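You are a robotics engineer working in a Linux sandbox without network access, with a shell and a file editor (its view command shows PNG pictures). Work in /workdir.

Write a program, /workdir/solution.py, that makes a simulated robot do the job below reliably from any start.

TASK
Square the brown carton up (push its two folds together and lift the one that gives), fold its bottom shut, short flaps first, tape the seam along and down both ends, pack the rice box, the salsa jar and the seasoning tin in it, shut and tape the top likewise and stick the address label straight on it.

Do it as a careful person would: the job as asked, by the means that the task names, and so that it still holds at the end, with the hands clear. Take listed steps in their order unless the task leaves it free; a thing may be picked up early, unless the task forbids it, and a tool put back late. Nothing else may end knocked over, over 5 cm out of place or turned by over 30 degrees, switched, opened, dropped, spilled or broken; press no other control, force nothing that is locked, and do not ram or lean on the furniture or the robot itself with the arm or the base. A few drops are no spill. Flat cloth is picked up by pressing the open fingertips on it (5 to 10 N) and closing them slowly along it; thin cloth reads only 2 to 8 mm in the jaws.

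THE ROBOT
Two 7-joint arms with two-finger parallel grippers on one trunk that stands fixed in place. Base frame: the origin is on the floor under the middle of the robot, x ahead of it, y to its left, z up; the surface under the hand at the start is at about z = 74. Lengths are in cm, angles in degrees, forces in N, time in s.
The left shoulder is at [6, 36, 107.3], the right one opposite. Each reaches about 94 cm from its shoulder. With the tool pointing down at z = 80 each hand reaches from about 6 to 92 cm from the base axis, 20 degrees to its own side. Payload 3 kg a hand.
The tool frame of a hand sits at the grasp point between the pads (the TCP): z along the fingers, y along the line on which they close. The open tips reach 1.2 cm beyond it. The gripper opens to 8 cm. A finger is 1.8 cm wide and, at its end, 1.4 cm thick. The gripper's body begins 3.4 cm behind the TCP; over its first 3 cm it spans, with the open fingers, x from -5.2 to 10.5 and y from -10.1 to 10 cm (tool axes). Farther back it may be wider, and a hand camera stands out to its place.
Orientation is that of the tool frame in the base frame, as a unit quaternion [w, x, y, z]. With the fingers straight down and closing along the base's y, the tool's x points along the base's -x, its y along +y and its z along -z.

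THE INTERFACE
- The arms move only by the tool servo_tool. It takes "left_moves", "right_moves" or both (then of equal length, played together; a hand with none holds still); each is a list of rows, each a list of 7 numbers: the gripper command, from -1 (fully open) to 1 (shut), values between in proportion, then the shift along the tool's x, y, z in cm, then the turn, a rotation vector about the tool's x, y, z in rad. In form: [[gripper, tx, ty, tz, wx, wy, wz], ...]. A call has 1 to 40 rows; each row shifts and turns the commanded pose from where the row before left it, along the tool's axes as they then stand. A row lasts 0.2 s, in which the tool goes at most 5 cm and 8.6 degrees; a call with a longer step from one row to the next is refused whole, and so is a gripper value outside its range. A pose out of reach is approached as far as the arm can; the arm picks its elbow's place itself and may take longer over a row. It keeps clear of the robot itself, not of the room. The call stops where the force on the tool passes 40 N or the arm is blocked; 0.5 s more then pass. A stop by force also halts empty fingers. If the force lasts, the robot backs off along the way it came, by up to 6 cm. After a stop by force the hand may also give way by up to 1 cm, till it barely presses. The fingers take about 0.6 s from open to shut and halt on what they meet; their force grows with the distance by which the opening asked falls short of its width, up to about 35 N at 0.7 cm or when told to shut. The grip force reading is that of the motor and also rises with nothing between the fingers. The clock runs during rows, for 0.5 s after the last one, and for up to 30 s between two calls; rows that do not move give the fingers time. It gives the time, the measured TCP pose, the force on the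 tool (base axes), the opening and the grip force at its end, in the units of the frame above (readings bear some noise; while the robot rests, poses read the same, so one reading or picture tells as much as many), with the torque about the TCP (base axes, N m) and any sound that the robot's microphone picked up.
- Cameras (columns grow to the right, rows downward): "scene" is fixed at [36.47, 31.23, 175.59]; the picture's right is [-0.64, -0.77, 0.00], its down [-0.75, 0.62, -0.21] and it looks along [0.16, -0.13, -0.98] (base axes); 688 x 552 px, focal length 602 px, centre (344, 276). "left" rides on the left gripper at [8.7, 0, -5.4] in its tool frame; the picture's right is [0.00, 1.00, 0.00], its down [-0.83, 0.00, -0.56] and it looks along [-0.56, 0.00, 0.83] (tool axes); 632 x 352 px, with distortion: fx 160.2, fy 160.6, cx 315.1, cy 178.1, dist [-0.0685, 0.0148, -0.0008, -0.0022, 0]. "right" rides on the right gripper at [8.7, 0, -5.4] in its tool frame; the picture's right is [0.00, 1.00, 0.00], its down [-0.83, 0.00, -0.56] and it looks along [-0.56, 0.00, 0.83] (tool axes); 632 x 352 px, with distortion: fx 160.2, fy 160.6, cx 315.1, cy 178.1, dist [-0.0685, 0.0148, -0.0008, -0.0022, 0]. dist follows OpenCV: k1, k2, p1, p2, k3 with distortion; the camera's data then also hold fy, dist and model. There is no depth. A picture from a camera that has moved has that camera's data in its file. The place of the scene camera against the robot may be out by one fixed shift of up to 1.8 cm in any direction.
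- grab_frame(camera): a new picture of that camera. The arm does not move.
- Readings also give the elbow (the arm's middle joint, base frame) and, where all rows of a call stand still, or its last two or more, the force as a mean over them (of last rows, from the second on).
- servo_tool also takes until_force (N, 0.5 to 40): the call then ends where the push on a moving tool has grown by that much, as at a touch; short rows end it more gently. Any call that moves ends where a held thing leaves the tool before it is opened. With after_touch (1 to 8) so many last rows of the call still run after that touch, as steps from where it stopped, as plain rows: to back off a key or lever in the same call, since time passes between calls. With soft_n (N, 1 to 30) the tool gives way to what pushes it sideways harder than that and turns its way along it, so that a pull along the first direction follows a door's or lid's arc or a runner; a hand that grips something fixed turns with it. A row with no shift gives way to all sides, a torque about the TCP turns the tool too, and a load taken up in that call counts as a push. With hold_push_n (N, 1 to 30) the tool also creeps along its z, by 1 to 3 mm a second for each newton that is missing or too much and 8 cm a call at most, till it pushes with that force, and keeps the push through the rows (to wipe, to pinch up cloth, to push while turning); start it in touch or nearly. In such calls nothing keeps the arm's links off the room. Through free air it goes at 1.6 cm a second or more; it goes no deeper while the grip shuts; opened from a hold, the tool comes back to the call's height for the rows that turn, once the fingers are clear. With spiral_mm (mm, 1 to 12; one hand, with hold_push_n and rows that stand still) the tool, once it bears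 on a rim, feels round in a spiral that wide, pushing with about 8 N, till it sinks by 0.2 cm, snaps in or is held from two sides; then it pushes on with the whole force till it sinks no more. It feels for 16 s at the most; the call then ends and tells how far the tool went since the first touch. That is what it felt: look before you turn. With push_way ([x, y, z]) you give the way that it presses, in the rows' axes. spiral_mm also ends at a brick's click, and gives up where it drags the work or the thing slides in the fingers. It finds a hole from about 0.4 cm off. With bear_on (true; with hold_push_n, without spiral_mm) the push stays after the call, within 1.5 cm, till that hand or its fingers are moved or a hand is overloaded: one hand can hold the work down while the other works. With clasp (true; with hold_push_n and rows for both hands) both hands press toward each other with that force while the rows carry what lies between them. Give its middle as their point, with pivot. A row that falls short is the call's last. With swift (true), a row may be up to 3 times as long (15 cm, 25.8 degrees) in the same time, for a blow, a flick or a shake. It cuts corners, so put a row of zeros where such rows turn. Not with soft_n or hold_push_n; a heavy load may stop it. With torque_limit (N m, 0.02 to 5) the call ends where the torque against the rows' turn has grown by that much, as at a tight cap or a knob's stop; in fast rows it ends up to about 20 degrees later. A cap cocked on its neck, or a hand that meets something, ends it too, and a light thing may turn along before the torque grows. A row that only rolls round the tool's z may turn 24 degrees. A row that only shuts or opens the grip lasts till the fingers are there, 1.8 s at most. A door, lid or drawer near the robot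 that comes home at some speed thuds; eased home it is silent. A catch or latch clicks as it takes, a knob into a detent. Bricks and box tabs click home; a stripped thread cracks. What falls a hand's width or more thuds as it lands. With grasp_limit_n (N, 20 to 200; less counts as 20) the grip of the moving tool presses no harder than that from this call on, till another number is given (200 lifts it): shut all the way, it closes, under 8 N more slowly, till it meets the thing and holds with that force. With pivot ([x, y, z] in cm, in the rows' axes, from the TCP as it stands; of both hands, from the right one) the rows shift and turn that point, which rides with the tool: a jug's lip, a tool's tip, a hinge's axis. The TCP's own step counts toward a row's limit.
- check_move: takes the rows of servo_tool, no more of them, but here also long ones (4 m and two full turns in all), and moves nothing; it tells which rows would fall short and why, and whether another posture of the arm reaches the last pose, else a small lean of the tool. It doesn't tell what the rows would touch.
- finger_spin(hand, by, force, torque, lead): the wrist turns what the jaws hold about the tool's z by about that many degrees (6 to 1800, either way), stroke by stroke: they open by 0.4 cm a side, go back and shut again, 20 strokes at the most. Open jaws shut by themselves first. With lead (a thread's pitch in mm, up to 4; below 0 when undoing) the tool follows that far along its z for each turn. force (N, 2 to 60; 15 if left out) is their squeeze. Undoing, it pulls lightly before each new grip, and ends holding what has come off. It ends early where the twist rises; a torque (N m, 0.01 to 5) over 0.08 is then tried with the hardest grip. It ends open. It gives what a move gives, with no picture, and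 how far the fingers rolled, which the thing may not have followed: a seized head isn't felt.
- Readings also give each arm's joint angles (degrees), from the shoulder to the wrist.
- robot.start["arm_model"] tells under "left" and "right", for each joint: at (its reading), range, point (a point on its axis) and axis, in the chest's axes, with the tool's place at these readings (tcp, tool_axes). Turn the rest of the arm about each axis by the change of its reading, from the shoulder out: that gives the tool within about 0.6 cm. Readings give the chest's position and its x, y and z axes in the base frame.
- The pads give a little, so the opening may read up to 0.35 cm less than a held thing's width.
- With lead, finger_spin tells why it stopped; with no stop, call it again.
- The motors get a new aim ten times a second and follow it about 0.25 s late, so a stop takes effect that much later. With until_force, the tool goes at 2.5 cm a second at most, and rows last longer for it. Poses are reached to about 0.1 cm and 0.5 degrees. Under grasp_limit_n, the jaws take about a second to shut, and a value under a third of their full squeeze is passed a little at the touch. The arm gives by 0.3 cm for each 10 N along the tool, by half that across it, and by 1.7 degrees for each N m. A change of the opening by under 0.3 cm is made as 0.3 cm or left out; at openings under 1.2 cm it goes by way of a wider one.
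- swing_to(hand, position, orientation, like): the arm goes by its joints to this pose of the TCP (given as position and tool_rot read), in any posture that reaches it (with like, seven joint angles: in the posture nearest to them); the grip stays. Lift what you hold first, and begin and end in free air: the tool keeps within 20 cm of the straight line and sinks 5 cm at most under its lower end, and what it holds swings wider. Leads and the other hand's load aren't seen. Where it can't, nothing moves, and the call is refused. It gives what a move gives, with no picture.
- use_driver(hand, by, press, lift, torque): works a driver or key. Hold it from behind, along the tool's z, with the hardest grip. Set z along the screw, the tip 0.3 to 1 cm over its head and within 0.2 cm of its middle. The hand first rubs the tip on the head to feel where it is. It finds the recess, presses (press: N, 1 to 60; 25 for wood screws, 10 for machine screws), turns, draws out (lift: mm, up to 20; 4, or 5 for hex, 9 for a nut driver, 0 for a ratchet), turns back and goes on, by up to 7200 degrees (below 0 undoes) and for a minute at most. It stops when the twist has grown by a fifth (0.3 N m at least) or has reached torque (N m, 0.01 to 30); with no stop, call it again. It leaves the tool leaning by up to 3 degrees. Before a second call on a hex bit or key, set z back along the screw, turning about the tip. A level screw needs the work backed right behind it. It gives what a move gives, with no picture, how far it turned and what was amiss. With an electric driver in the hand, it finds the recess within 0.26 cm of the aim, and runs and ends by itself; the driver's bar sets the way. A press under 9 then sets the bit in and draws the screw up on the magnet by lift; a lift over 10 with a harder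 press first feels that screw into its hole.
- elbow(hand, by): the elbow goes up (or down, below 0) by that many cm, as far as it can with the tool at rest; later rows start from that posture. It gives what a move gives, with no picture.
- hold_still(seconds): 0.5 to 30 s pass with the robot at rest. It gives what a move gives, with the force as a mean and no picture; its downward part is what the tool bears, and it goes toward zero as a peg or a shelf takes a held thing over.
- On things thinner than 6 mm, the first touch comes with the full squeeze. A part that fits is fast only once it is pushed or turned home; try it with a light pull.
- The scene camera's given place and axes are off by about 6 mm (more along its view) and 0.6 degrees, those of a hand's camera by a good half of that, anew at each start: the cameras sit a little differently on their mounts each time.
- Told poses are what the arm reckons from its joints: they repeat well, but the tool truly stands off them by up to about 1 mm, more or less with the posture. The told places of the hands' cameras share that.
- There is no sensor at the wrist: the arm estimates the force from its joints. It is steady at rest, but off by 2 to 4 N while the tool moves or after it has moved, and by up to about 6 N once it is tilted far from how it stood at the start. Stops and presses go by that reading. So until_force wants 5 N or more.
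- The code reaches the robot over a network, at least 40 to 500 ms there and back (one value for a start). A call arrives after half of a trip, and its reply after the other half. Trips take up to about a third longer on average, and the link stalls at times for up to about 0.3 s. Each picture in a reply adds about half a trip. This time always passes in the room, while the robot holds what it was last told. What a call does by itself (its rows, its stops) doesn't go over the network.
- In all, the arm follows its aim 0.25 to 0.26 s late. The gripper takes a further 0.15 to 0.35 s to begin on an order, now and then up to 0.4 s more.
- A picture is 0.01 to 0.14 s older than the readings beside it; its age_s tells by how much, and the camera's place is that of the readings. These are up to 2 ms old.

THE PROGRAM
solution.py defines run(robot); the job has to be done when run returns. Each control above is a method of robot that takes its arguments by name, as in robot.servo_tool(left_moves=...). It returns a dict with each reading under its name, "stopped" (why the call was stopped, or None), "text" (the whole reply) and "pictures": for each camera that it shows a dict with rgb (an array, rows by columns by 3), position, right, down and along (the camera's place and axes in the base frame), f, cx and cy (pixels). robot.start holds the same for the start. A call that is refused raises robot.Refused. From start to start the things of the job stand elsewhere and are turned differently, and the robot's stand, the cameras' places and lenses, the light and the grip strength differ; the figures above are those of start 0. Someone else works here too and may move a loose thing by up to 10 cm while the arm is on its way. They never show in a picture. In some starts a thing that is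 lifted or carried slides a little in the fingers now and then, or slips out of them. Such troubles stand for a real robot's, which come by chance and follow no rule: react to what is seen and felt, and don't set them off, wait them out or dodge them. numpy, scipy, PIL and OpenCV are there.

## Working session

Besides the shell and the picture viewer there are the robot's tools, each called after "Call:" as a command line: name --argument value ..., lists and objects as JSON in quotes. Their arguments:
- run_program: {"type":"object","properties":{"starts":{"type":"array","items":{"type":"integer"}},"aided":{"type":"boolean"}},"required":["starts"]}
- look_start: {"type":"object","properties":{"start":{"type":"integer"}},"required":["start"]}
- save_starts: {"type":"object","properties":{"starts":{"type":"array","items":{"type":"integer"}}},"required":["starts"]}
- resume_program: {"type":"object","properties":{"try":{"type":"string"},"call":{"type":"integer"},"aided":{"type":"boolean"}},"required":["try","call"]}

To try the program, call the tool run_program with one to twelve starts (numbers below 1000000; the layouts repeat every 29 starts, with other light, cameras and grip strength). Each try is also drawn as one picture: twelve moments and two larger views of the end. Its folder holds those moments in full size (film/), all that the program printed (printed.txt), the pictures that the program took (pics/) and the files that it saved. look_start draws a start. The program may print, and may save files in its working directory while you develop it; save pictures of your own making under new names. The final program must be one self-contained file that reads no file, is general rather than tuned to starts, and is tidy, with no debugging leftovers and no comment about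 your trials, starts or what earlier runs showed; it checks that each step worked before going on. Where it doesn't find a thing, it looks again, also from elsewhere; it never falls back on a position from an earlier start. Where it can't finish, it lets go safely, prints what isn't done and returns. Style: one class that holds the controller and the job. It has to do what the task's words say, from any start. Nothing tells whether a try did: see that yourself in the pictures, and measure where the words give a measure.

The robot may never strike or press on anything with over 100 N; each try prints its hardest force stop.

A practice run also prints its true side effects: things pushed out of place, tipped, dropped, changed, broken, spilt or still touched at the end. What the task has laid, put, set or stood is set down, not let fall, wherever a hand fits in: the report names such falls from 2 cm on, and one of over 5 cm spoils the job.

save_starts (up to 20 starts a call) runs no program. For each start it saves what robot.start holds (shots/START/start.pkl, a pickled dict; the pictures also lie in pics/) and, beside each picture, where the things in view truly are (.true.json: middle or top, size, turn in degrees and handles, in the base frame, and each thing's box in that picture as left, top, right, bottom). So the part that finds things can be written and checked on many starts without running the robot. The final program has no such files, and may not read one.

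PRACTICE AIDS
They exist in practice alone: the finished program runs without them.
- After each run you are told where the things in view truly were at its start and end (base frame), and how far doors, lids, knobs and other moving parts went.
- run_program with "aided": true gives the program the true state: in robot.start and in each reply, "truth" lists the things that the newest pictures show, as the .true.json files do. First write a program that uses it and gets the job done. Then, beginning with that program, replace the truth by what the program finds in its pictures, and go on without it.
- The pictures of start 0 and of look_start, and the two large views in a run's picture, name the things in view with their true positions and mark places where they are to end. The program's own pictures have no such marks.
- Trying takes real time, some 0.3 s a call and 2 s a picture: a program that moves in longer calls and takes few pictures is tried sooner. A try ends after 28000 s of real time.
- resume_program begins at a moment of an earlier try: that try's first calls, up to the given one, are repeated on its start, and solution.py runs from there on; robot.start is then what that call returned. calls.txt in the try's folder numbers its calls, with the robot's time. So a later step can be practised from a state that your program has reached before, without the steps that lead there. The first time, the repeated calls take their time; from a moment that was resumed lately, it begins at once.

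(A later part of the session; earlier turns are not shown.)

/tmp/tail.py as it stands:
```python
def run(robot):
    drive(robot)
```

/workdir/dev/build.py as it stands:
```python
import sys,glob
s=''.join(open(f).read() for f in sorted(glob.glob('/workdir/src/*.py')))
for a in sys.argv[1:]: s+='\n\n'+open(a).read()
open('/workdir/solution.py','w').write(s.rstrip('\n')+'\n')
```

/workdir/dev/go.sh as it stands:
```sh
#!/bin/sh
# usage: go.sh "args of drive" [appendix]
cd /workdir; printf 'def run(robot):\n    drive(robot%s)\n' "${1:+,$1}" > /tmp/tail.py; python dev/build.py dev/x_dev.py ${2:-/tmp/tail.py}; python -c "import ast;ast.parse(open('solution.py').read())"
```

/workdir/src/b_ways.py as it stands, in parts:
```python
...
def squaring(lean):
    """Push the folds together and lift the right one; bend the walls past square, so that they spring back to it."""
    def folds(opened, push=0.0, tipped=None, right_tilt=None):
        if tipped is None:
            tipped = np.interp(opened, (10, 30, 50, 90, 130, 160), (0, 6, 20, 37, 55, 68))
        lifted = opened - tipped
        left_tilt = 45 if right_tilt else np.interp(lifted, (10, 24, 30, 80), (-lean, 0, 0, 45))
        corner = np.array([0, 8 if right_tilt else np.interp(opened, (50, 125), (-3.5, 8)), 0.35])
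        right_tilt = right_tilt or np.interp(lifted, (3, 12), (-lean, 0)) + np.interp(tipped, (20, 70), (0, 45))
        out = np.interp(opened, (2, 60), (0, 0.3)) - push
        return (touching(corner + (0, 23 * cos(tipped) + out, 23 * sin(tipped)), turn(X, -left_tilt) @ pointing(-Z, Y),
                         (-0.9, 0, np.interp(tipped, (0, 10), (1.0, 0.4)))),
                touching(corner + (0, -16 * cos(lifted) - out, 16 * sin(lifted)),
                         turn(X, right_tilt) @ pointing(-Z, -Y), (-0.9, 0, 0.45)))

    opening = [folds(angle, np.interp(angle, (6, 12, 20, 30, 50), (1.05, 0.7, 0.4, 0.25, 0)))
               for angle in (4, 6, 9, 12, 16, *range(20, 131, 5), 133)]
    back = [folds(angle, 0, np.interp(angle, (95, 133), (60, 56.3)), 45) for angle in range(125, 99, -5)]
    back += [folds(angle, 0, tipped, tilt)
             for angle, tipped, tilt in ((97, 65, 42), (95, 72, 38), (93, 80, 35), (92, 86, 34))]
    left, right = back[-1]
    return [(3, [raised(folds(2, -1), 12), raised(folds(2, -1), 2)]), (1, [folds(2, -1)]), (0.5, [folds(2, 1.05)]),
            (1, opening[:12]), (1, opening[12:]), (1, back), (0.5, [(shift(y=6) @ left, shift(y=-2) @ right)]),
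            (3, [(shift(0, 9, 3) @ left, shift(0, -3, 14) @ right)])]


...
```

Call:
run_program --starts '[0,11]' --aided true

```text
start 0: the program ran to its end; ended at 67 s after 23 calls; force stops 0; side effects: none; picture: runs/046_start0/film.png
truly, at the start (base frame, cm): rice box middle [39.5, 56.7, 77.6], turned 18.0 degrees; brown carton inside top [42.0, 24.0, 82.3], turned -90.0 degrees; salsa jar middle [36.0, -9.8, 77.5], turned -90.0 degrees; seasoning tin middle [43.1, 47.5, 77.7], turned 86.0 degrees; address label middle [57.0, 53.0, 81.5], turned -90.0 degrees; brown carton back top flap middle [55.6, 8.0, 75.1], turned to 0.0 degrees (shut 90.0, open 0.0); brown carton back wall middle [46.5, 8.0, 75.1], turned to 178.0 degrees (shut 90.0, open 0.0); brown carton back bottom flap middle [37.4, 8.0, 75.1], turned to 0.0 degrees (shut 90.0, open 0.0); red tape gun middle [50.4, -18.1, 76.9], turned 10.0 degrees; label feeder middle [59.6, 53.0, 77.7], turned -90.0 degrees; brown carton front top flap middle [55.6, 24.0, 74.2], turned to 0.0 degrees (shut 90.0, open 0.0); brown carton left top flap middle [55.2, 27.5, 74.8], turned to 0.0 degrees (shut 90.0, open 0.0); brown carton left bottom flap middle [37.7, 27.5, 74.8], turned to 0.0 degrees (shut 90.0, open 0.0); brown carton left wall middle [46.5, 27.5, 74.8], turned to 2.0 degrees (shut 90.0, open 0.0); brown carton front bottom flap middle [37.4, 24.0, 74.2], turned to 0.0 degrees (shut 90.0, open 0.0); leaflet middle [87.9, 16.0, 87.3], turned -90.0 degrees
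truly, at the end (base frame, cm): brown carton middle [46.6, 29.2, 84.4], turned -90.0 degrees; rice box middle [39.5, 56.7, 77.6], turned 18.0 degrees; salsa jar middle [36.0, -9.8, 77.5], turned -90.0 degrees; seasoning tin middle [43.1, 47.5, 77.7], turned 86.0 degrees; address label middle [57.0, 53.0, 81.5], turned -90.0 degrees; brown carton left bottom flap middle [37.8, 26.4, 94.9], turned to 0.0 degrees (shut 90.0, open 0.0); brown carton left wall middle [46.5, 26.4, 94.9], turned to 62.2 degrees (shut 90.0, open 0.0); brown carton left top flap middle [55.3, 26.3, 94.9], turned to 0.0 degrees (shut 90.0, open 0.0); brown carton front bottom flap middle [37.4, 29.2, 84.4], turned to 0.0 degrees (shut 90.0, open 0.0); brown carton front top flap middle [55.7, 29.1, 84.4], turned to 0.1 degrees (shut 90.0, open 0.0); brown carton back wall middle [46.5, 12.9, 84.6], turned to 117.8 degrees (shut 90.0, open 0.0); brown carton back top flap middle [55.6, 12.8, 84.6], turned to 0.0 degrees (shut 90.0, open 0.0); brown carton back bottom flap middle [37.4, 12.9, 84.6], turned to 0.0 degrees (shut 90.0, open 0.0); red tape gun middle [50.4, -18.1, 76.9], turned 10.0 degrees
truly, parts that move: brown carton back top flap turns from 90 (shut) to 0 (open) degrees: 0 at the start, 0 to 0 on the way, 0 at the end; brown carton back wall turns from 90 (shut) to 0 (open) degrees: 178 at the start, 45 to 178 on the way, 117.8 at the end; brown carton back bottom flap turns from 90 (shut) to 0 (open) degrees: 0 at the start, 0 to 0 on the way, 0 at the end; brown carton front top flap turns from 90 (shut) to 0 (open) degrees: 0 at the start, 0 to 0.1 on the way, 0.1 at the end; brown carton left top flap turns from 90 (shut) to 0 (open) degrees: 0 at the start, 0 to 0 on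 the way, 0 at the end; brown carton left bottom flap turns from 90 (shut) to 0 (open) degrees: 0 at the start, 0 to 0 on the way, 0 at the end; brown carton left wall turns from 90 (shut) to 0 (open) degrees: 2 at the start, 2 to 135 on the way, 62.2 at the end; brown carton front bottom flap turns from 90 (shut) to 0 (open) degrees: 0 at the start, 0 to 0 on the way, 0 at the end
FAILED 2 stand it on its top RuntimeError('there is no room for it within reach')

start 11: the program ran to its end; ended at 82 s after 29 calls; force stops 1, the hardest at 66 N; side effects: parcel is still touched; picture: runs/046_start11/film.png
truly, at the start (base frame, cm): rice box middle [44.7, 52.2, 77.6], turned 108.0 degrees; brown carton inside top [47.0, 19.0, 82.3], turned -90.0 degrees; salsa jar middle [41.0, -14.8, 77.5], turned -90.0 degrees; seasoning tin middle [37.6, 40.3, 77.7], turned 142.0 degrees; address label middle [62.0, 48.0, 81.5], turned -90.0 degrees; brown carton back bottom flap middle [42.4, 3.0, 75.1], turned to 0.0 degrees (shut 90.0, open 0.0); brown carton left bottom flap middle [42.7, 22.5, 74.8], turned to 0.0 degrees (shut 90.0, open 0.0); brown carton back wall middle [51.5, 3.0, 75.1], turned to 178.0 degrees (shut 90.0, open 0.0); brown carton front bottom flap middle [42.4, 19.0, 74.2], turned to 0.0 degrees (shut 90.0, open 0.0); brown carton left wall middle [51.5, 22.5, 74.8], turned to 2.0 degrees (shut 90.0, open 0.0); brown carton back top flap middle [60.6, 3.0, 75.1], turned to 0.0 degrees (shut 90.0, open 0.0); label feeder middle [64.6, 48.0, 77.7], turned -90.0 degrees; brown carton left top flap middle [60.2, 22.5, 74.8], turned to 0.0 degrees (shut 90.0, open 0.0); brown carton front top flap middle [60.6, 19.0, 74.2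], turned to 0.0 degrees (shut 90.0, open 0.0); red tape gun middle [55.4, -23.1, 76.9], turned 10.0 degrees
truly, at the end (base frame, cm): brown carton middle [48.4, 23.9, 89.6], turned 176.0 degrees; rice box middle [44.7, 52.2, 77.6], turned 108.0 degrees; brown carton inside top [44.3, 15.7, 91.2], turned 176.0 degrees; salsa jar middle [41.0, -14.8, 77.5], turned -90.0 degrees; seasoning tin middle [37.6, 40.3, 77.7], turned 142.0 degrees; address label middle [62.0, 48.0, 81.5], turned -90.0 degrees; brown carton back wall middle [48.5, 7.5, 89.6], turned to 88.5 degrees (shut 90.0, open 0.0); brown carton left wall middle [53.2, 15.4, 100.3], turned to 91.5 degrees (shut 90.0, open 0.0); brown carton front top flap middle [56.8, 24.0, 85.9], turned to -1.1 degrees (shut 90.0, open 0.0); brown carton left top flap middle [61.2, 15.4, 96.7], turned to 0.0 degrees (shut 90.0, open 0.0); brown carton back top flap middle [56.8, 7.5, 85.9], turned to 0.2 degrees (shut 90.0, open 0.0); brown carton front bottom flap middle [40.1, 23.8, 93.3], turned to -0.0 degrees (shut 90.0, open 0.0); brown carton left bottom flap middle [45.2, 15.3, 103.8], turned to 0.0 degrees (shut 90.0, open 0.0); brown carton back bottom flap middle [40.1, 7.5, 93.3], turned to 0.0 degrees (shut 90.0, open 0.0); brown carton right wall middle [43.7, 16.0, 78.9], turned to 91.5 degrees (shut 90.0, open 0.0); brown carton right top flap middle [51.8, 16.0, 75.6], turned to 3.2 degrees (shut 90.0, open 0.0)
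truly, parts that move: brown carton back bottom flap turns from 90 (shut) to 0 (open) degrees: 0 at the start, 0 to 0 on the way, 0 at the end; brown carton left bottom flap turns from 90 (shut) to 0 (open) degrees: 0 at the start, 0 to 0 on the way, 0 at the end; brown carton back wall turns from 90 (shut) to 0 (open) degrees: 178 at the start, 45 to 178 on the way, 88.5 at the end; brown carton front bottom flap turns from 90 (shut) to 0 (open) degrees: 0 at the start, 0 to 0 on the way, -0 at the end; brown carton left wall turns from 90 (shut) to 0 (open) degrees: 2 at the start, 2 to 135 on the way, 91.5 at the end; brown carton back top flap turns from 90 (shut) to 0 (open) degrees: 0 at the start, 0 to 0.2 on the way, 0.2 at the end; brown carton left top flap turns from 90 (shut) to 0 (open) degrees: 0 at the start, 0 to 0 on the way, 0 at the end; brown carton front top flap turns from 90 (shut) to 0 (open) degrees: 0 at the start, -1.2 to 0.2 on the way, -1.1 at the end
FAILED 2 stand it on its top RuntimeError('stopped in row 21 (right hand): the force on the tool passed its limit at 66 N (the readings are from after the stop); the commanded pose is now the measured one')
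```

```bash
cd /workdir; cat runs/046_start0/log.txt | cut -c1-220 | head -40; echo; cat runs/046_start11/log.txt | cut -c1-220 | grep -v "^  " | head -60
```

```text
[0 t0] STEP 0 find the things
[10 t24]   see flat [46.5 16.  -0.1] 0.92 moved [0.  0.1 0.2] 
[10 t24] {'carton': array([46.5, 16. , -0.1]), 'leaflet': array([88. , 15.9, -0.2]), 'gun': array([ 50.3, -17.8,  10.3]), 'label': array([57.1, 53.2,  0. ]), 'rice': array([39.6, 56.9, 19.2]), 'jar': array([36.2, -9.6,  
[10 t24] STEP 1 square the carton up
[10 t24]   chose [array([46.5, 16. , -0.1]), 12, None] 1s
[12 t34]      mv l [46.6 37.1 77.5] F[-0.6 -2.  -0.7] w4.01 r [46.5 -5.3 77.5] F[ 0.5 -2.2 -0.1] w4.01
[13 t36]      mv l [46.5 37.1 75.5] F[ 0.5 -2.2  1.1] w4.01 r [46.4 -5.3 75.5] F[-1.4 -0.8  0.3] w4.01
[14 t38]      mv l [46.6 36.1 75.5] F[-0.1 26.7  1.9] w4.01 r [46.5 -4.3 75.4] F[ -2.4 -25.9   7.2] w4.01
[15 t42]      mv l [46.6 35.3 82.6] F[ 0.3  1.6 -2.5] w4.01 r [46.5 -2.6 82.7] F[-0.9 -4.6 -2. ] w4.01
[16 t49]      mv l [46.7 38.  93.3] F[-1.3  4.9 -1. ] w4.01 r [46.6 18.9 89.8] F[-0.1 -2.2 -0.1] w4.01
[17 t56]      mv l [46.7 26.9 97.6] F[-1.1  6.6 13.5] w4.01 r [46.6  6.4 76. ] F[ 0.  -9.7  2.2] w4.01
[18 t59]      mv l [46.6 32.7 97. ] F[ 0.1 -2.6 -0.8] w4.01 r [46.5  4.8 75.8] F[ 0.4  2.2 -0.5] w4.01
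[19 t61]      mv l [ 46.6  35.8 100. ] F[ 0.3 -1.  -1.7] w4.01 r [46.5  3.7 89.8] F[0.1 0.2 0.3] w4.01
[23 t66]   see tall [46.5 25.9  0. ] 0.59 moved [-0.   9.9  0.2] [46.6, 29.2, 84.4] yaw -90.0 tilt 62 baW118 leW62
[23 t66] STEP 2 stand it on its top
[23 t66] Traceback (most recent call last):
  File "solution.py", line 1245, in drive
    try: step()
         ~~~~^^
  File "solution.py", line 1169, in <lambda>
    ("stand it on its top", lambda: self.advance("tube", self.upturn)),
                                    ~~~~~~~~~~~~^^^^^^^^^^^^^^^^^^^^^
  File "solution.py", line 1160, in advance
    step()
    ~~~~^^
  File "solution.py", line 1054, in upturn
    self.roll(1, [[tape, self.task(script), onward] for script in either_way(folding_bottom())])
    ~~~~~~~~~^^^^^^^^^^^^^^^^^^^^^^^^^^^^^^^^^^^^^^^^^^^^^^^^^^^^^^^^^^^^^^^^^^^^^^^^^^^^^^^^^^^
  File "solution.py", line 1047, in roll
    end = self.choose((end, itertools.chain(self.costs(self.travel(end), end, each), roll_costs(end)))
                      for end in self.spots() for each in tasks)
  File "solution.py", line 1220, in choose
    t=time.process_time(); c=super().choose(options)
                             ~~~~~~~~~~~~~~^^^^^^^^^
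  File "solution.py", line 996, in choose
    raise RuntimeError("there is no room for it within reach")
RuntimeError: there is no room for it within reach

[23 t66] END real 155

[0 t0] STEP 0 find the things
[10 t22]   see flat [51.4 10.8  0.1] 0.92 moved [-0.1 -0.   0.1] 
[10 t22] {'carton': array([51.4, 10.8,  0.1]), 'leaflet': array([92.7, 11.1,  0.2]), 'gun': array([ 55.2, -23. ,  10.9]), 'label': array([61.8, 48. ,  0.2]), 'rice': array([ 44.7,  52.1, 103.8]), 'jar': array([ 40.9, -15
[10 t22] STEP 1 square the carton up
[10 t22]   chose [array([51.4, 10.8,  0.1]), 12, None] 1s
[12 t32]      mv l [51.3 31.9 77.5] F[-0.4  0.8  0.3] w4.0 r [ 51.4 -10.5  77.5] F[0.2 1.  0.8] w4.0
[13 t33]      mv l [51.3 31.9 75.5] F[ 0.9 -1.   0.1] w4.0 r [ 51.4 -10.4  75.5] F[-0.1  1.5  0. ] w4.0
[14 t35]      mv l [51.3 30.9 75.6] F[-1.  25.2  2.8] w4.0 r [51.5 -9.6 75.5] F[ -1.7 -25.3   6.3] w4.0
[15 t39]      mv l [51.3 30.1 82.6] F[ 0.   3.9 -1. ] w4.0 r [51.4 -7.8 82.7] F[-0.2 -2.3 -0.8] w4.0
[16 t47]      mv l [51.3 32.9 93.2] F[-0.4  4.7 -0.2] w4.0 r [51.4 13.7 89.8] F[ 1.4 -2.3 -1.6] w4.0
[17 t53]      mv l [51.5 21.7 97.6] F[-1.8  4.6 13.6] w4.0 r [51.6  1.2 76. ] F[-0.2 -6.1 -0.7] w4.0
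[18 t56]      mv l [51.4 27.5 97. ] F[-2.4  0.7  0.1] w4.0 r [51.3 -0.4 75.9] F[ 0.1  2.8 -1.4] w4.0
[19 t58]      mv l [ 51.3  30.4 100. ] F[-2.1  1.1 -0.5] w4.0 r [51.4 -1.4 89.8] F[-0.8  1.7 -1.3] w4.0
[23 t64]   see tall [51.9 20.8 -0.5] 0.61 moved [ 0.6 10.  -0.7] [51.7, 23.9, 84.5] yaw -90.0 tilt 63 baW118 leW62
[23 t64]   see tin [ 36.4  40.4 108.7] 0.18 moved [-1.1  0.9 45. ] err [-1.25, 0.11] -33.3
[23 t64] STEP 2 stand it on its top
[23 t64]   chose [48. 14.  0.] 1s
[25 t72]      mv l [50.1 34.2 91.8] F[-0.8  0.8  1.4] w7.99 r [49.8  7.3 91.7] F[-1.1  0.9 -3.3] w7.99
[26 t74]      mv l [50.  31.2 91.9] F[-1.1  0.7  1.8] w7.99 r [49.8 10.2 91.7] F[-1.3  0.9 -3.5] w7.99
[27 t76]      mv l [50.2 30.7 91.7] F[-0.1 22.6  0.4] w7.99 r [50.1 10.9 91.6] F[ -3.9 -20.9   1.6] w7.96
[28 t77]      mv l [50.2 30.5 93.3] F[-1.9 19.   1.7] w7.99 r [50.1 11.  93. ] F[ -3.3 -17.1  -3.6] w7.99
[29 t82]    >> [] stopped in row 21 (right hand): the force on the tool passed its limit at 66 N (the readin
[29 t82]      mv l [54.2 25.1 96.4] F[-0.7  3.   1.5] w7.99 r [54.5  6.  97.3] F[-0.6  0.1 -4.6] w7.99
[29 t82] Traceback (most recent call last):
RuntimeError: stopped in row 21 (right hand): the force on the tool passed its limit at 66 N (the readings are from after the stop); the commanded pose is now the measured one

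[29 t82] END real 74
```

View /workdir/runs/046_start11/film.png

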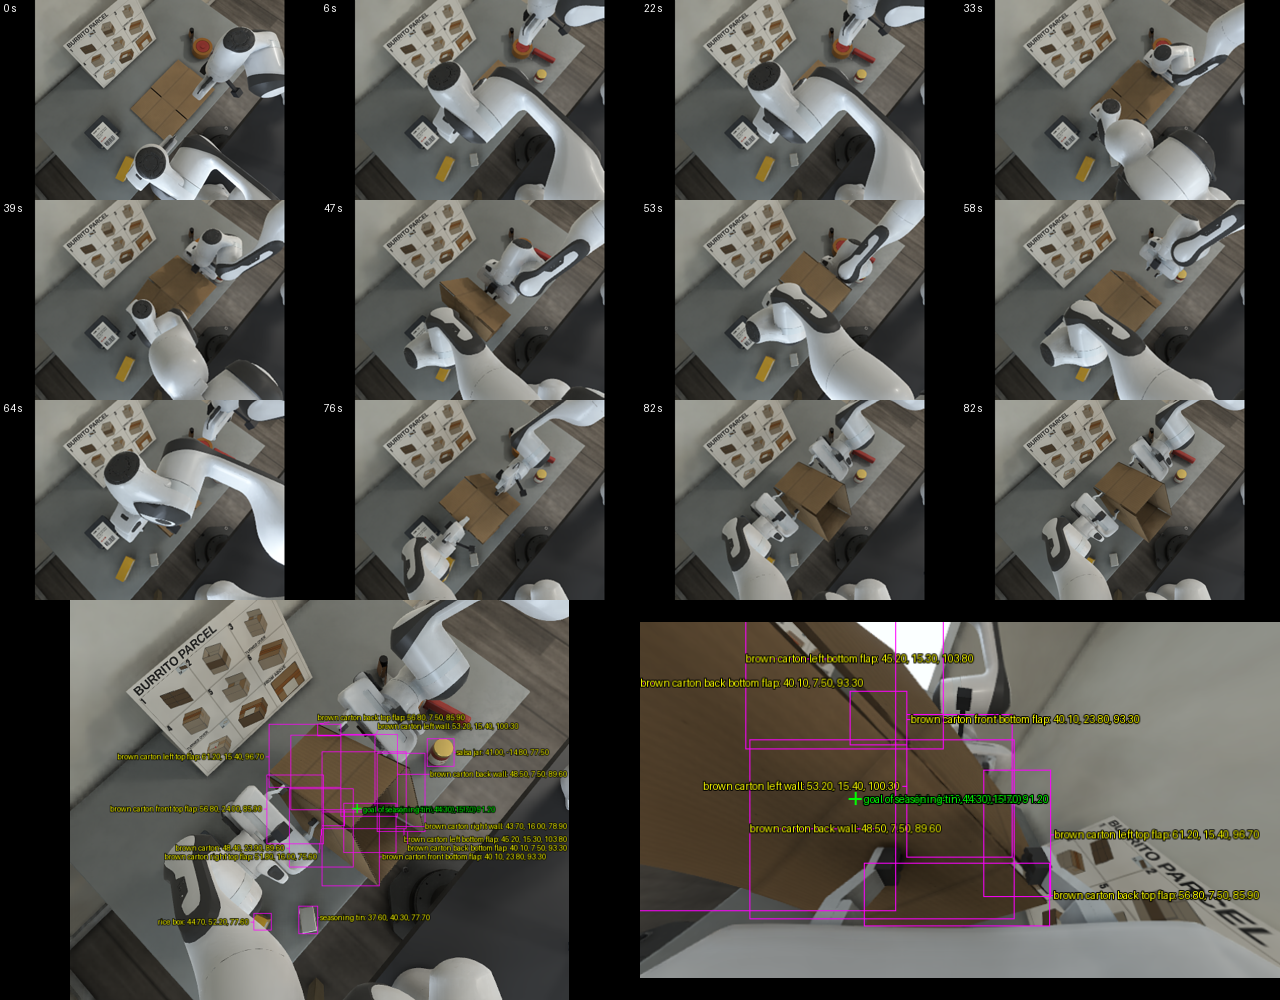

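```bash
cd /workdir; for r in 008 009 010 011 019 034; do echo == $r; cut -c1-170 runs/${r}_start28/printed.txt | head -22; done; grep -n "def carton" -A8 dev/base.py
```

```text
== 008
 t=6.8 | l [51.53 36.26 75.46] F[ 0.3 25.2  1.5] w4.0 g0.1 | r [51.6  -4.43 75.26] F[ -1.1 -20.8   5.3] w4.02 g0.5  
6 t=8.3 | l [51.49 36.23 75.33] F[-0.2 24.  -1. ] w4.0 g0.2 | r [51.56 -4.4  76.12] F[ -0.4 -22.8   0.6] w4.0 g0.0  
      baB0 baT0 baW175 frB0 frT0 leB0 leT0 leW5 | [51.6, 23.9, 74.2] y-90.0 t0
12 t=10.0 | l [51.52 36.26 75.33] F[ 0.  16.4 -1.1] w4.0 g0.3 | r [51.55 -4.15 77.96] F[  0.3 -16.    1.1] w4.0 g0.1  
      baB0 baT0 baW168 frB0 frT0 leB0 leT0 leW12 | [51.6, 23.9, 74.2] y-90.0 t0
20 t=11.8 | l [51.5  36.29 75.32] F[ 0.3 11.6 -1.4] w4.0 g0.1 | r [51.51 -3.59 80.19] F[-0.2 -9.7  1.4] w4.0 g0.1  
      baB0 baT0 baW160 frB0 frT0 leB0 leT0 leW20 | [51.6, 23.9, 74.2] y-90.0 t0
30 t=13.7 | l [51.46 36.39 75.3 ] F[ 0.7  8.3 -1.6] w4.0 g0.0 | r [51.56 -2.39 82.77] F[-0.7 -8.1  2. ] w4.0 g0.0  
      baB0 baT0 baW150 frB0 frT0 leB0 leT0 leW30 | [51.6, 23.9, 74.2] y-90.0 t0
40 t=15.6 | l [51.44 36.44 75.28] F[ 0.5  9.5 -2.1] w4.0 g0.2 | r [51.53 -0.7  85.22] F[ 0.1 -7.4  4.8] w4.0 g0.1  
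      baB0 baT0 baW139 frB0 frT0 leB0 leT0 leW41 | [51.5, 23.9, 74.2] y-90.0 t0
50 t=17.5 | l [51.48 36.47 75.32] F[ 0.6  9.7 -2.3] w4.0 g0.3 | r [51.6   1.18 87.15] F[ 0.7 -7.8  4.7] w4.0 g0.1  
      baB0 baT0 baW129 frB0 frT0 leB0 leT0 leW51 | [51.6, 23.9, 74.2] y-90.0 t0
1 t=19.5 | l [51.48 36.33 75.33] F[ 1.   5.7 -1.3] w4.0 g0.3 | r [51.55  0.97 87.09] F[ 0.4 -3.6  1.9] w4.0 g0.1  
      baB0 baT0 baW129 frB0 frT0 leB0 leT0 leW51 | [51.6, 23.7, 74.2] y-90.0 t0
1.5 t=20.8 | l [51.5  36.17 75.35] F[ 1.   3.2 -1.3] w4.0 g0.1 | r [51.47  0.63 87.06] F[0.2 0.3 0.5] w4.0 g0.3  
      baB0 baT0 baW130 frB0 frT0 leB0 leT0 leW50 | [51.5, 23.5, 74.2] y-90.0 t0
3 t=22.4 | l [51.51 36.13 75.39] F[ 1.4  1.6 -0.3] w4.0 g0.1 | r [51.51 -0.82 87.  ] F[0.7 1.6 0.6] w4.0 g0.3  
      baB0 baT0 baW142 frB0 frT0 leB0 leT0 leW38 | [51.6, 23.6, 75.0] y-90.0 t4
6 t=24.5 | l [51.51 36.12 75.38] F[ 0.9 -0.1  0.6] w4.0 g0.1 | r [51.47 -3.78 86.99] F[0.1 3.4 0.3] w4.0 g0.1  
      baB0 baT0 baW167 frB0 frT0 leB0 leT0 leW13 | [51.5, 23.6, 74.2] y-90.0 t0
      baB0 baT0 baW167 frB0 frT0 leB0 leT0 leW13 | [51.5, 23.6, 74.2] y-90.0 t0
== 009
 t=6.7 | l [51.51 36.3  75.45] F[ 0.9 25.3  0.6] w4.0 g0.0 | r [51.58 -4.4  75.27] F[ -2.  -24.5   4.2] w4.02 g0.4  
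20 t=9.0 | l [51.45 36.35 76.04] F[-0.2  8.9 -2. ] w4.0 g0.0 | r [51.48 -3.72 79.68] F[ 0.8 -6.8  0.6] w4.0 g0.0  
    psi2  baB0 baT0 baW160 frB0 frT0 leB0 leT0 leW20 | [51.4, 23.9, 74.5] y-90.0 t2
50 t=11.9 | l [51.45 35.25 82.68] F[ 0.7  2.8 -1.6] w4.0 g0.1 | r [51.49 -2.75 82.7 ] F[-1.5 -1.5 -1. ] w4.0 g0.0  
    psi20  baB0 baT0 baW134 frB0 frT0 leB0 leT0 leW46 | [51.3, 23.4, 78.0] y-90.0 t18
90 t=14.5 | l [51.53 32.7  87.55] F[ 0.1  2.2 -1.4] w4.02 g0.4 | r [51.5   2.02 87.87] F[ 0.3 -2.6  1.9] w4.0 g0.5  
    psi35  baB0 baT0 baW90 frB0 frT0 leB0 leT0 leW90 | [51.4, 21.8, 80.5] y-90.0 t33
130 t=18.5 | l [51.51 30.29 90.03] F[-0.3  1.8 -1.3] w4.0 g0.1 | r [51.52 10.04 90.44] F[0.7 0.3 0.9] w4.0 g0.0  
    psi44  baB0 baT0 baW48 frB0 frT0 leB0 leT0 leW132 | [51.3, 20.4, 82.0] y-90.0 t43
110 t=21.9 | l [51.47 31.21 89.17] F[ 1.2 -0.6 -0.1] w4.0 g0.3 | r [51.48  5.57 89.46] F[0.4 0.7 0.2] w4.0 g0.0  
    psi41  baB0 baT0 baW69 frB0 frT0 leB0 leT0 leW111 riB-0 riT-0 riW111 | [51.3, 20.9, 81.4] y-90.0 t39
100 t=24.0 | l [51.56 33.58 85.43] F[ 0.2  0.5 -0.7] w4.0 g0.1 | r [51.54  5.7  89.63] F[0.7 1.1 0.3] w4.0 g0.3  
      baB0 baT0 baW79 frB0 frT0 leB0 leT0 leW101 riB-0 riT-0 riW101 | [51.4, 22.0, 79.7] y-90.0 t29
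95 t=26.1 | l [51.51 35.21 81.79] F[ 0.5 -0.5 -1.2] w4.0 g0.1 | r [51.52  7.05 90.25] F[-0.1  0.8 -0.3] w4.0 g0.0  
      baB0 baT0 baW84 frB0 frT0 leB0 leT0 leW96 riB-0 riT-0 riW96 | [51.4, 22.8, 77.9] y-90.0 t19
90 t=28.2 | l [51.58 36.27 78.06] F[-0.1 -1.3  3.5] w4.0 g0.0 | r [51.54  8.42 90.55] F[0.5 1.6 0.4] w4.0 g0.0  
      baB0 baT0 baW89 frB0 frT0 leB0 leT0 leW91 riB-0 riT-0 riW91 | [51.4, 23.2, 76.0] y-90.0 t9
90 t=30.4 | l [51.55 41.82 77.95] F[0.  0.6 0.1] w4.0 g0.1 | r [51.52 10.37 90.83] F[-0.3  1.7 -0.3] w4.0 g0.3  
      baB0 baT0 baW94 frT0 leB0 leT0 leW86 riB-0 riT-0 riW86 | [51.3, 24.1, 74.2] y-90.0 t0
      baB0 baT0 baW106 frT0 leB0 leT0 leW74 riB-0 riT-0 riW74 | [51.3, 24.1, 74.2] y-90.0 t0
      baB0 baT0 baW106 frT0 leB0 leT0 leW74 riB-0 riT-0 riW74 | [51.3, 24.1, 74.2] y-90.0 t0
== 010
 t=6.7 | l [51.51 36.3  75.45] F[ 0.9 25.3  0.6] w4.0 g0.0 | r [51.58 -4.4  75.27] F[ -2.  -24.5   4.2] w4.02 g0.4  
50 t=11.0 | l [51.46 35.28 82.58] F[-0.1  4.2 -0.8] w4.0 g0.0 | r [51.49 -2.68 82.72] F[ 0.5 -0.8  0.4] w4.0 g0.3  
      baB0 baT0 baW134 frB0 frT0 leB0 leT0 leW46 | [51.3, 23.4, 77.9] y-90.0 t17
120 t=17.6 | l [51.53 39.11 91.91] F[ 0.9  0.7 -1.1] w4.0 g0.0 | r [51.54 16.26 89.4 ] F[ 1.2 -0.6  0. ] w4.0 g0.0  
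      baB0 baT0 baW58 frB0 frT0 leB0 leT0 leW122 | [51.4, 30.1, 82.8] y-90.0 t49
150 t=20.1 | l [51.82 38.   95.58] F[1.8 2.5 4.2] w4.0 g0.1 | r [52.12 19.46 89.23] F[ 0.9 -0.2  1.4] w4.0 g0.1 stopped in row 8 (left hand): the force on the tool passed
      baB0 baT0 baW46 frB0 frT0 leB0 leT0 leW134 | [51.8, 32.1, 84.6] y-89.0 t67
100 t=21.8 | l [51.92 37.32 95.91] F[-0.1  1.7  2.9] w4.0 g0.0 | r [51.95 19.33 89.03] F[1.2 0.3 1.3] w4.02 g0.5 stopped in row 4 (left hand): the force on the tool passe
      baB0 baT0 baW45 frB0 frT0 leB0 leT0 leW135 riB-0 riW135 | [51.8, 31.8, 84.8] y-90.0 t69
92 t=27.5 | l [51.51 26.85 96.68] F[ 0.5 -0.4 -0.5] w4.0 g0.0 | r [51.41  6.81 75.96] F[1.3 2.8 1.9] w4.0 g0.0  
      baB0 baT0 baW90 frB0 frT0 leB0 leT0 leW90 riB0 riW90 | [51.4, 25.2, 85.9] y90.0 t90
 t=30.1 | l [51.43 30.75 96.73] F[ 0.8 -0.6  0.1] w4.0 g0.1 | r [51.43  4.83 76.01] F[0.2 1.7 0.7] w4.0 g0.1  
      baB0 baT0 baW100 frB0 frT0 leB0 leT0 leW80 riB0 riW80 | [51.4, 27.2, 85.6] y-90.0 t80
      baB0 baT0 baW102 frB0 frT0 leB0 leT0 leW78 riB0 riW78 | [51.4, 27.6, 85.6] y-90.0 t78
pre t=38.2 | l [51.58 31.21 98.61] F[ 1.2 -1.6  0. ] w6.59 g0.1 | r [51.4   2.99 91.24] F[ 1.3 -0.3  1.7] w6.59 g0.0 stopped in row 4 (left hand): the force on the tool p
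      baB0 baT0 baW105 frB0 frT0 leB0 leT0 leW75 | [51.4, 27.4, 85.4] y-89.0 t75
clasp t=39.9 | l [51.69 31.18 98.64] F[0.7 1.  4.3] w6.58 g0.0 | r [51.42  3.47 90.82] F[1.4 0.2 1.3] w6.59 g0.1 stopped in row 4 (left hand): the force on the tool passe
      baB0 baT0 baW105 frB0 frT0 leB0 leT0 leW75 | [51.4, 27.4, 85.4] y-89.0 t75
turned t=41.0 | l [51.64 30.54 98.84] F[ 0.4 -0.2 -0.4] w6.59 g0.1 | r [51.44  4.   91.36] F[2.  0.6 1.5] w6.59 g0.1 stopped in row 3 (left hand): the force on the tool p
      baB0 baT0 baW108 frB0 frT0 leB0 leT0 leW72 | [51.3, 26.2, 85.3] y-89.0 t72
down t=44.8 | l [53.67 23.01 87.26] F[-0.4 -1.  -1.8] w6.59 g0.1 | r [53.58  4.96 87.32] F[0.4 1.1 2.2] w6.59 g0.0  
      baB0 baT0 baW151 frB0 frT0 leB0 leT0 leW29 | [50.0, 23.7, 75.1] y-79.0 t4
== 011
 t=6.7 | l [51.5  36.28 75.44] F[ 0.9 25.9  1.4] w4.02 g0.3 | r [51.58 -4.41 75.26] F[ -1.  -24.    4.5] w4.02 g0.6  
50 t=11.0 | l [51.45 35.29 82.64] F[ 0.   4.4 -1.2] w4.0 g0.0 | r [51.47 -2.72 82.73] F[ 0.1 -1.   0.3] w4.0 g0.3  
      baB0 baT0 baW134 frB0 frT0 leB0 leT0 leW46 | [51.4, 23.4, 78.0] y-90.0 t18
120 t=17.6 | l [51.5  39.1  91.95] F[ 1.1  0.8 -0.8] w4.0 g0.0 | r [51.53 16.25 89.43] F[1.1 0.  0.5] w4.0 g0.0  
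      baB0 baT0 baW58 frB0 frT0 leB0 leT0 leW122 | [51.5, 30.2, 82.8] y-90.0 t49
131 t=19.5 | l [51.53 38.32 93.09] F[0.  1.7 0.1] w4.0 g0.0 | r [51.51 18.62 89.82] F[ 1.8 -0.3  0.1] w4.0 g0.1  
      baB0 baT0 baW47 frB0 frT0 leB0 leT0 leW133 | [51.5, 30.1, 83.4] y-90.0 t54
      baB0 baT0 baW47 frB0 frT0 leB0 leT0 leW133 | [51.5, 30.1, 83.4] y-90.0 t54
100 t=48.6 | l [51.54 37.01 93.79] F[1.1 2.3 0.2] w4.0 g0.1 | r [51.52 10.57 84.5 ] F[0.4 1.4 1.9] w4.0 g0.1  
      baB0 baT0 baW79 frB0 frT0 leB0 leT0 leW101 | [51.5, 29.4, 83.8] y-90.0 t57
92 t=52.3 | l [51.59 27.04 97.55] F[ 0.1  3.3 12.6] w4.0 g0.1 | r [51.67  6.38 76.05] F[ 1.6 -9.5  3.4] w4.0 g0.1  
      baB0 baT0 baW84 frB0 frT0 leB0 leT0 leW96 | [51.6, 24.6, 85.8] y-90.0 t85
 t=55.8 | l [51.53 32.76 97.01] F[-0.4 -1.9  0.3] w4.0 g0.0 | r [51.49  4.72 75.94] F[0.8 1.6 1.8] w4.0 g0.1  
      baB0 baT0 baW98 frB0 frT0 leB0 leT0 leW82 | [51.6, 25.4, 85.7] y-90.0 t82
      baB0 baT0 baW98 frB0 frT0 leB0 leT0 leW82 | [51.6, 25.4, 85.7] y-90.0 t82
pre t=63.3 | l [51.45 33.18 87.79] F[ 1.2 -0.1 -0.7] w6.59 g0.0 | r [51.4   1.75 87.71] F[1.9 1.8 2.6] w6.59 g0.1  
      baB0 baT0 baW98 frB0 frT0 leB0 leT0 leW82 | [51.6, 25.4, 85.7] y-90.0 t82
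clasp t=66.4 | l [51.41 26.52 87.83] F[ 2.1  3.  -2.3] w6.59 g0.1 | r [51.41  8.32 87.82] F[ 1.9 -1.6  3.3] w6.59 g0.0  
      baB0 baT0 baW118 frB0 frT0 leB0 leT0 leW62 | [52.6, 25.2, 90.8] y-100.0 t81
turned t=71.2 | l [53.56 22.99 92.02] F[-0.6 -0.2 -2.4] w6.59 g0.0 | r [53.59  4.75 92.07] F[0.6 1.1 2.6] w6.59 g0.1  
      baB0 baT-0 baW118 frB0 frT0 leB0 leT0 leW62 | [52.5, 21.0, 90.8] y-81.0 t81
down t=73.3 | l [53.57 23.07 87.18] F[-1.5  1.6 -0.4] w6.59 g0.1 | r [53.6   4.75 87.23] F[ 0.5 -2.1  2.7] w6.59 g0.0  
== 019
  swing right cost 0.56 [ 18. -32.  45. 152. -58.  36. -72.] end [ -17.   57.   71.   85.  -29.   94. -124.]
    got [ 19. -32.  45. 151. -58.  36. -72.] [ 33.41   1.11 108.7 ] t 64.2 []
at t=67.7 | l [ 51.42  50.78 119.97] F[ 0.1 -0.2 -1.7] w4.0 g0.0 | r [40.64  9.11 85.73] F[-0.7  1.1  1.6] w4.0 g0.1  
      baB0 baT0 baW98 frB0 frT0 leB0 leT0 leW82 | [51.6, 25.5, 85.7] y-90.0 t82
grip t=69.8 | l [ 51.43  50.76 119.97] F[-0.3 -0.4 -2.1] w4.0 g0.1 | r [40.67  9.06 85.73] F[-0.5  0.3  2.1] w0.53 g32.4  
      baB-0 baT0 baW98 frB0 frT0 leB0 leT0 leW82 | [51.6, 25.5, 85.7] y-90.0 t82
up t=71.7 | l [ 51.44  50.75 119.96] F[ 0.1  0.4 -0.8] w4.0 g0.0 | r [40.66  9.14 92.2 ] F[ 0.7  2.2 -0.1] w0.51 g32.2  
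      baB-0 baT0 baW78 frB0 frT0 leB0 leT0 leW102 | [51.3, 24.8, 86.8] y-91.0 t82
half t=75.0 | l [ 51.44  50.76 119.97] F[ 0.7 -0.8 -0.9] w4.0 g0.1 | r [ 46.42   3.98 100.62] F[-0.3  1.   0. ] w0.51 g32.5  
      baB-0 baT0 baW92 frB0 frT0 leB0 leT0 leW88 | [52.2, 20.4, 91.2] y-170.0 t86
turned t=77.7 | l [ 51.45  50.76 119.96] F[ 0.5 -0.2 -0.6] w4.0 g0.0 | r [ 55.09  -0.02 103.21] F[-2.1  2.9 -1.6] w0.53 g32.2  
      baB-2 baT0 baW91 frB0 frT0 leB0 leT0 leW89 | [53.7, 16.0, 91.4] y-173.0 t87
down t=80.0 | l [ 51.44  50.76 119.97] F[ 0.5 -0.3 -0.5] w4.0 g0.0 | r [55.03 -0.04 98.21] F[ 0.   2.2 -0.5] w0.51 g31.7  
      baB-0 baT0 baW92 frB0 leB0 leT0 leW88 riB0 riT1 riW88 | [53.6, 16.3, 87.2] y-173.0 t90
open t=82.1 | l [ 51.44  50.76 119.97] F[ 0.5 -0.3 -0.5] w4.0 g0.1 | r [55.02 -0.04 98.21] F[-0.2  2.4 -0.1] w4.02 g0.0  
      baB-0 baT0 baW92 frB0 leB0 leT0 leW88 riB0 riT1 riW88 | [53.6, 16.4, 87.1] y-172.0 t90
      baB-0 baT0 baW92 frB0 leB0 leT0 leW88 riB0 riT1 riW88 | [53.6, 16.4, 87.1] y-172.0 t90
== 034
  swing right cost 0.21 [-63.  21.  92. 133.  97.  55. -50.] end [-23.  53.  53. 115.  87.  48.  21.]
    got [-63.  22.  93. 133.  96.  53. -50.] [ 50.11   1.71 111.89] t 62.2 []
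  swing left cost 0.25 [-20.   0.  -4. 133.  72. 108. -47.] end [-10.  32.   1. 124.  81.  93.  24.]
    got [-28.   0.   3. 133.  72. 108. -46.] [ 50.11  32.73 111.86] t 64.9 []
pre t68 [ 1.  -2.1 -3.4] [1.5 2.5 2.5] [-24.  32.   4. 129.  70.  95. -72.] [-26.  54.  54. 124.  92.  47. -78.]
      baB0 baT0 baW98 frB0 frT0 leB0 leT0 leW82 | [51.6, 25.4, 85.7] y-90.0 t82
near t69 [ 1.5 -2.1 -3.1] [1.2 1.3 1.4] [-23.  32.   6. 130.  72.  93. -72.] [-23.  55.  55. 122.  94.  46. -79.]
      baB0 baT0 baW97 frB0 frT0 leB0 leT0 leW83 | [51.6, 25.4, 85.7] y-90.0 t83
clasp t71 [ 2.2 12.1 -1.6] [ -0.3 -14.2   7.1] [-22.  31.   6. 131.  74.  92. -72.] [-22.  56.  55. 120.  95.  45. -79.]
      baB0 baT0 baW90 frB0 frT0 leB0 leT0 leW90 | [51.7, 25.4, 85.8] y-90.0 t90
lift t73 [ 1.  11.9 -3.5] [  1.2 -12.2   0.7] [-22.  29.   7. 132.  74.  93. -71.] [-23.  54.  56. 121.  95.  45. -78.]
      baB0 baT0 baW91 frB0 frT0 leB0 leT0 leW89 | [51.7, 25.5, 87.3] y-76.0 t90
half t76 [ 0.1 13.  -3.8] [  0.2 -11.1   1.5] [-20.  22.   7. 131.  77.  94. -18.] [-28.  47.  61. 121.  92.  45. -24.]
      baB0 baT0 baW90 frB0 frT0 leB0 leT0 leW90 | [52.9, 23.8, 93.2] y180.0 t90
turned t80 [ 1.3 11.9 -2.7] [  1.7 -11.6   1.7] [-16.  32.   7. 124.  79.  91.  24.] [-25.  54.  54. 115.  85.  47.  22.]
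      baB0 baT0 baW90 frB0 frT0 leB0 leT0 leW90 | [54.1, 22.0, 88.6] y-180.0 t90
down t81 [ 1.3 11.4 -0.1] [  1.2 -11.3   2.3] [-16.  34.   7. 123.  79.  91.  23.] [-24.  56.  53. 114.  85.  48.  21.]
      baB0 baT0 baW90 frB0 frT-0 leB0 leT0 leW90 | [54.2, 22.0, 87.1] y-180.0 t90
free t83 [ 1.1 -1.4 -2.3] [1.5 2.2 1.8] [-19.  35.   5. 122.  76.  93.  24.] [-28.  54.  52. 118.  83.  50.  22.]
      baB0 baT0 baW90 frB0 frT-0 leB0 leT0 leW90 | [54.0, 22.0, 87.1] y-180.0 t90
124:def carton(b,tag=''):
125-    tr={t['name']:t for t in b.last.get('truth',[])}
126-    o=''
127-    for n,t in sorted(tr.items()):
128-        if 'carton' in n and 'now' in t:
129-            k=''.join(w[:2] if i==0 else w[0].upper() for i,w in enumerate(n.split()[2:4])); o+=f" {k}{t['now']:.0f}"
130-    t=tr.get('brown carton')
131-    if t: o+=f" | {t['centre']} y{t['yaw']} t{t['tilt']}"
132-    print('   ',tag,o)
```

```bash
cd /workdir; python - <<'EOF'
s=open('src/b_ways.py').read()
s=s.replace("(1, opening[:12]), (1, opening[12:]), (1, back)","(1, opening[:12]), (1, opening[12:]), (1, opening[-1:] * 38), (1, back)")
open('src/b_ways.py','w').write(s)
EOF
dev/go.sh "None,1"
```

```text
(no output)
```

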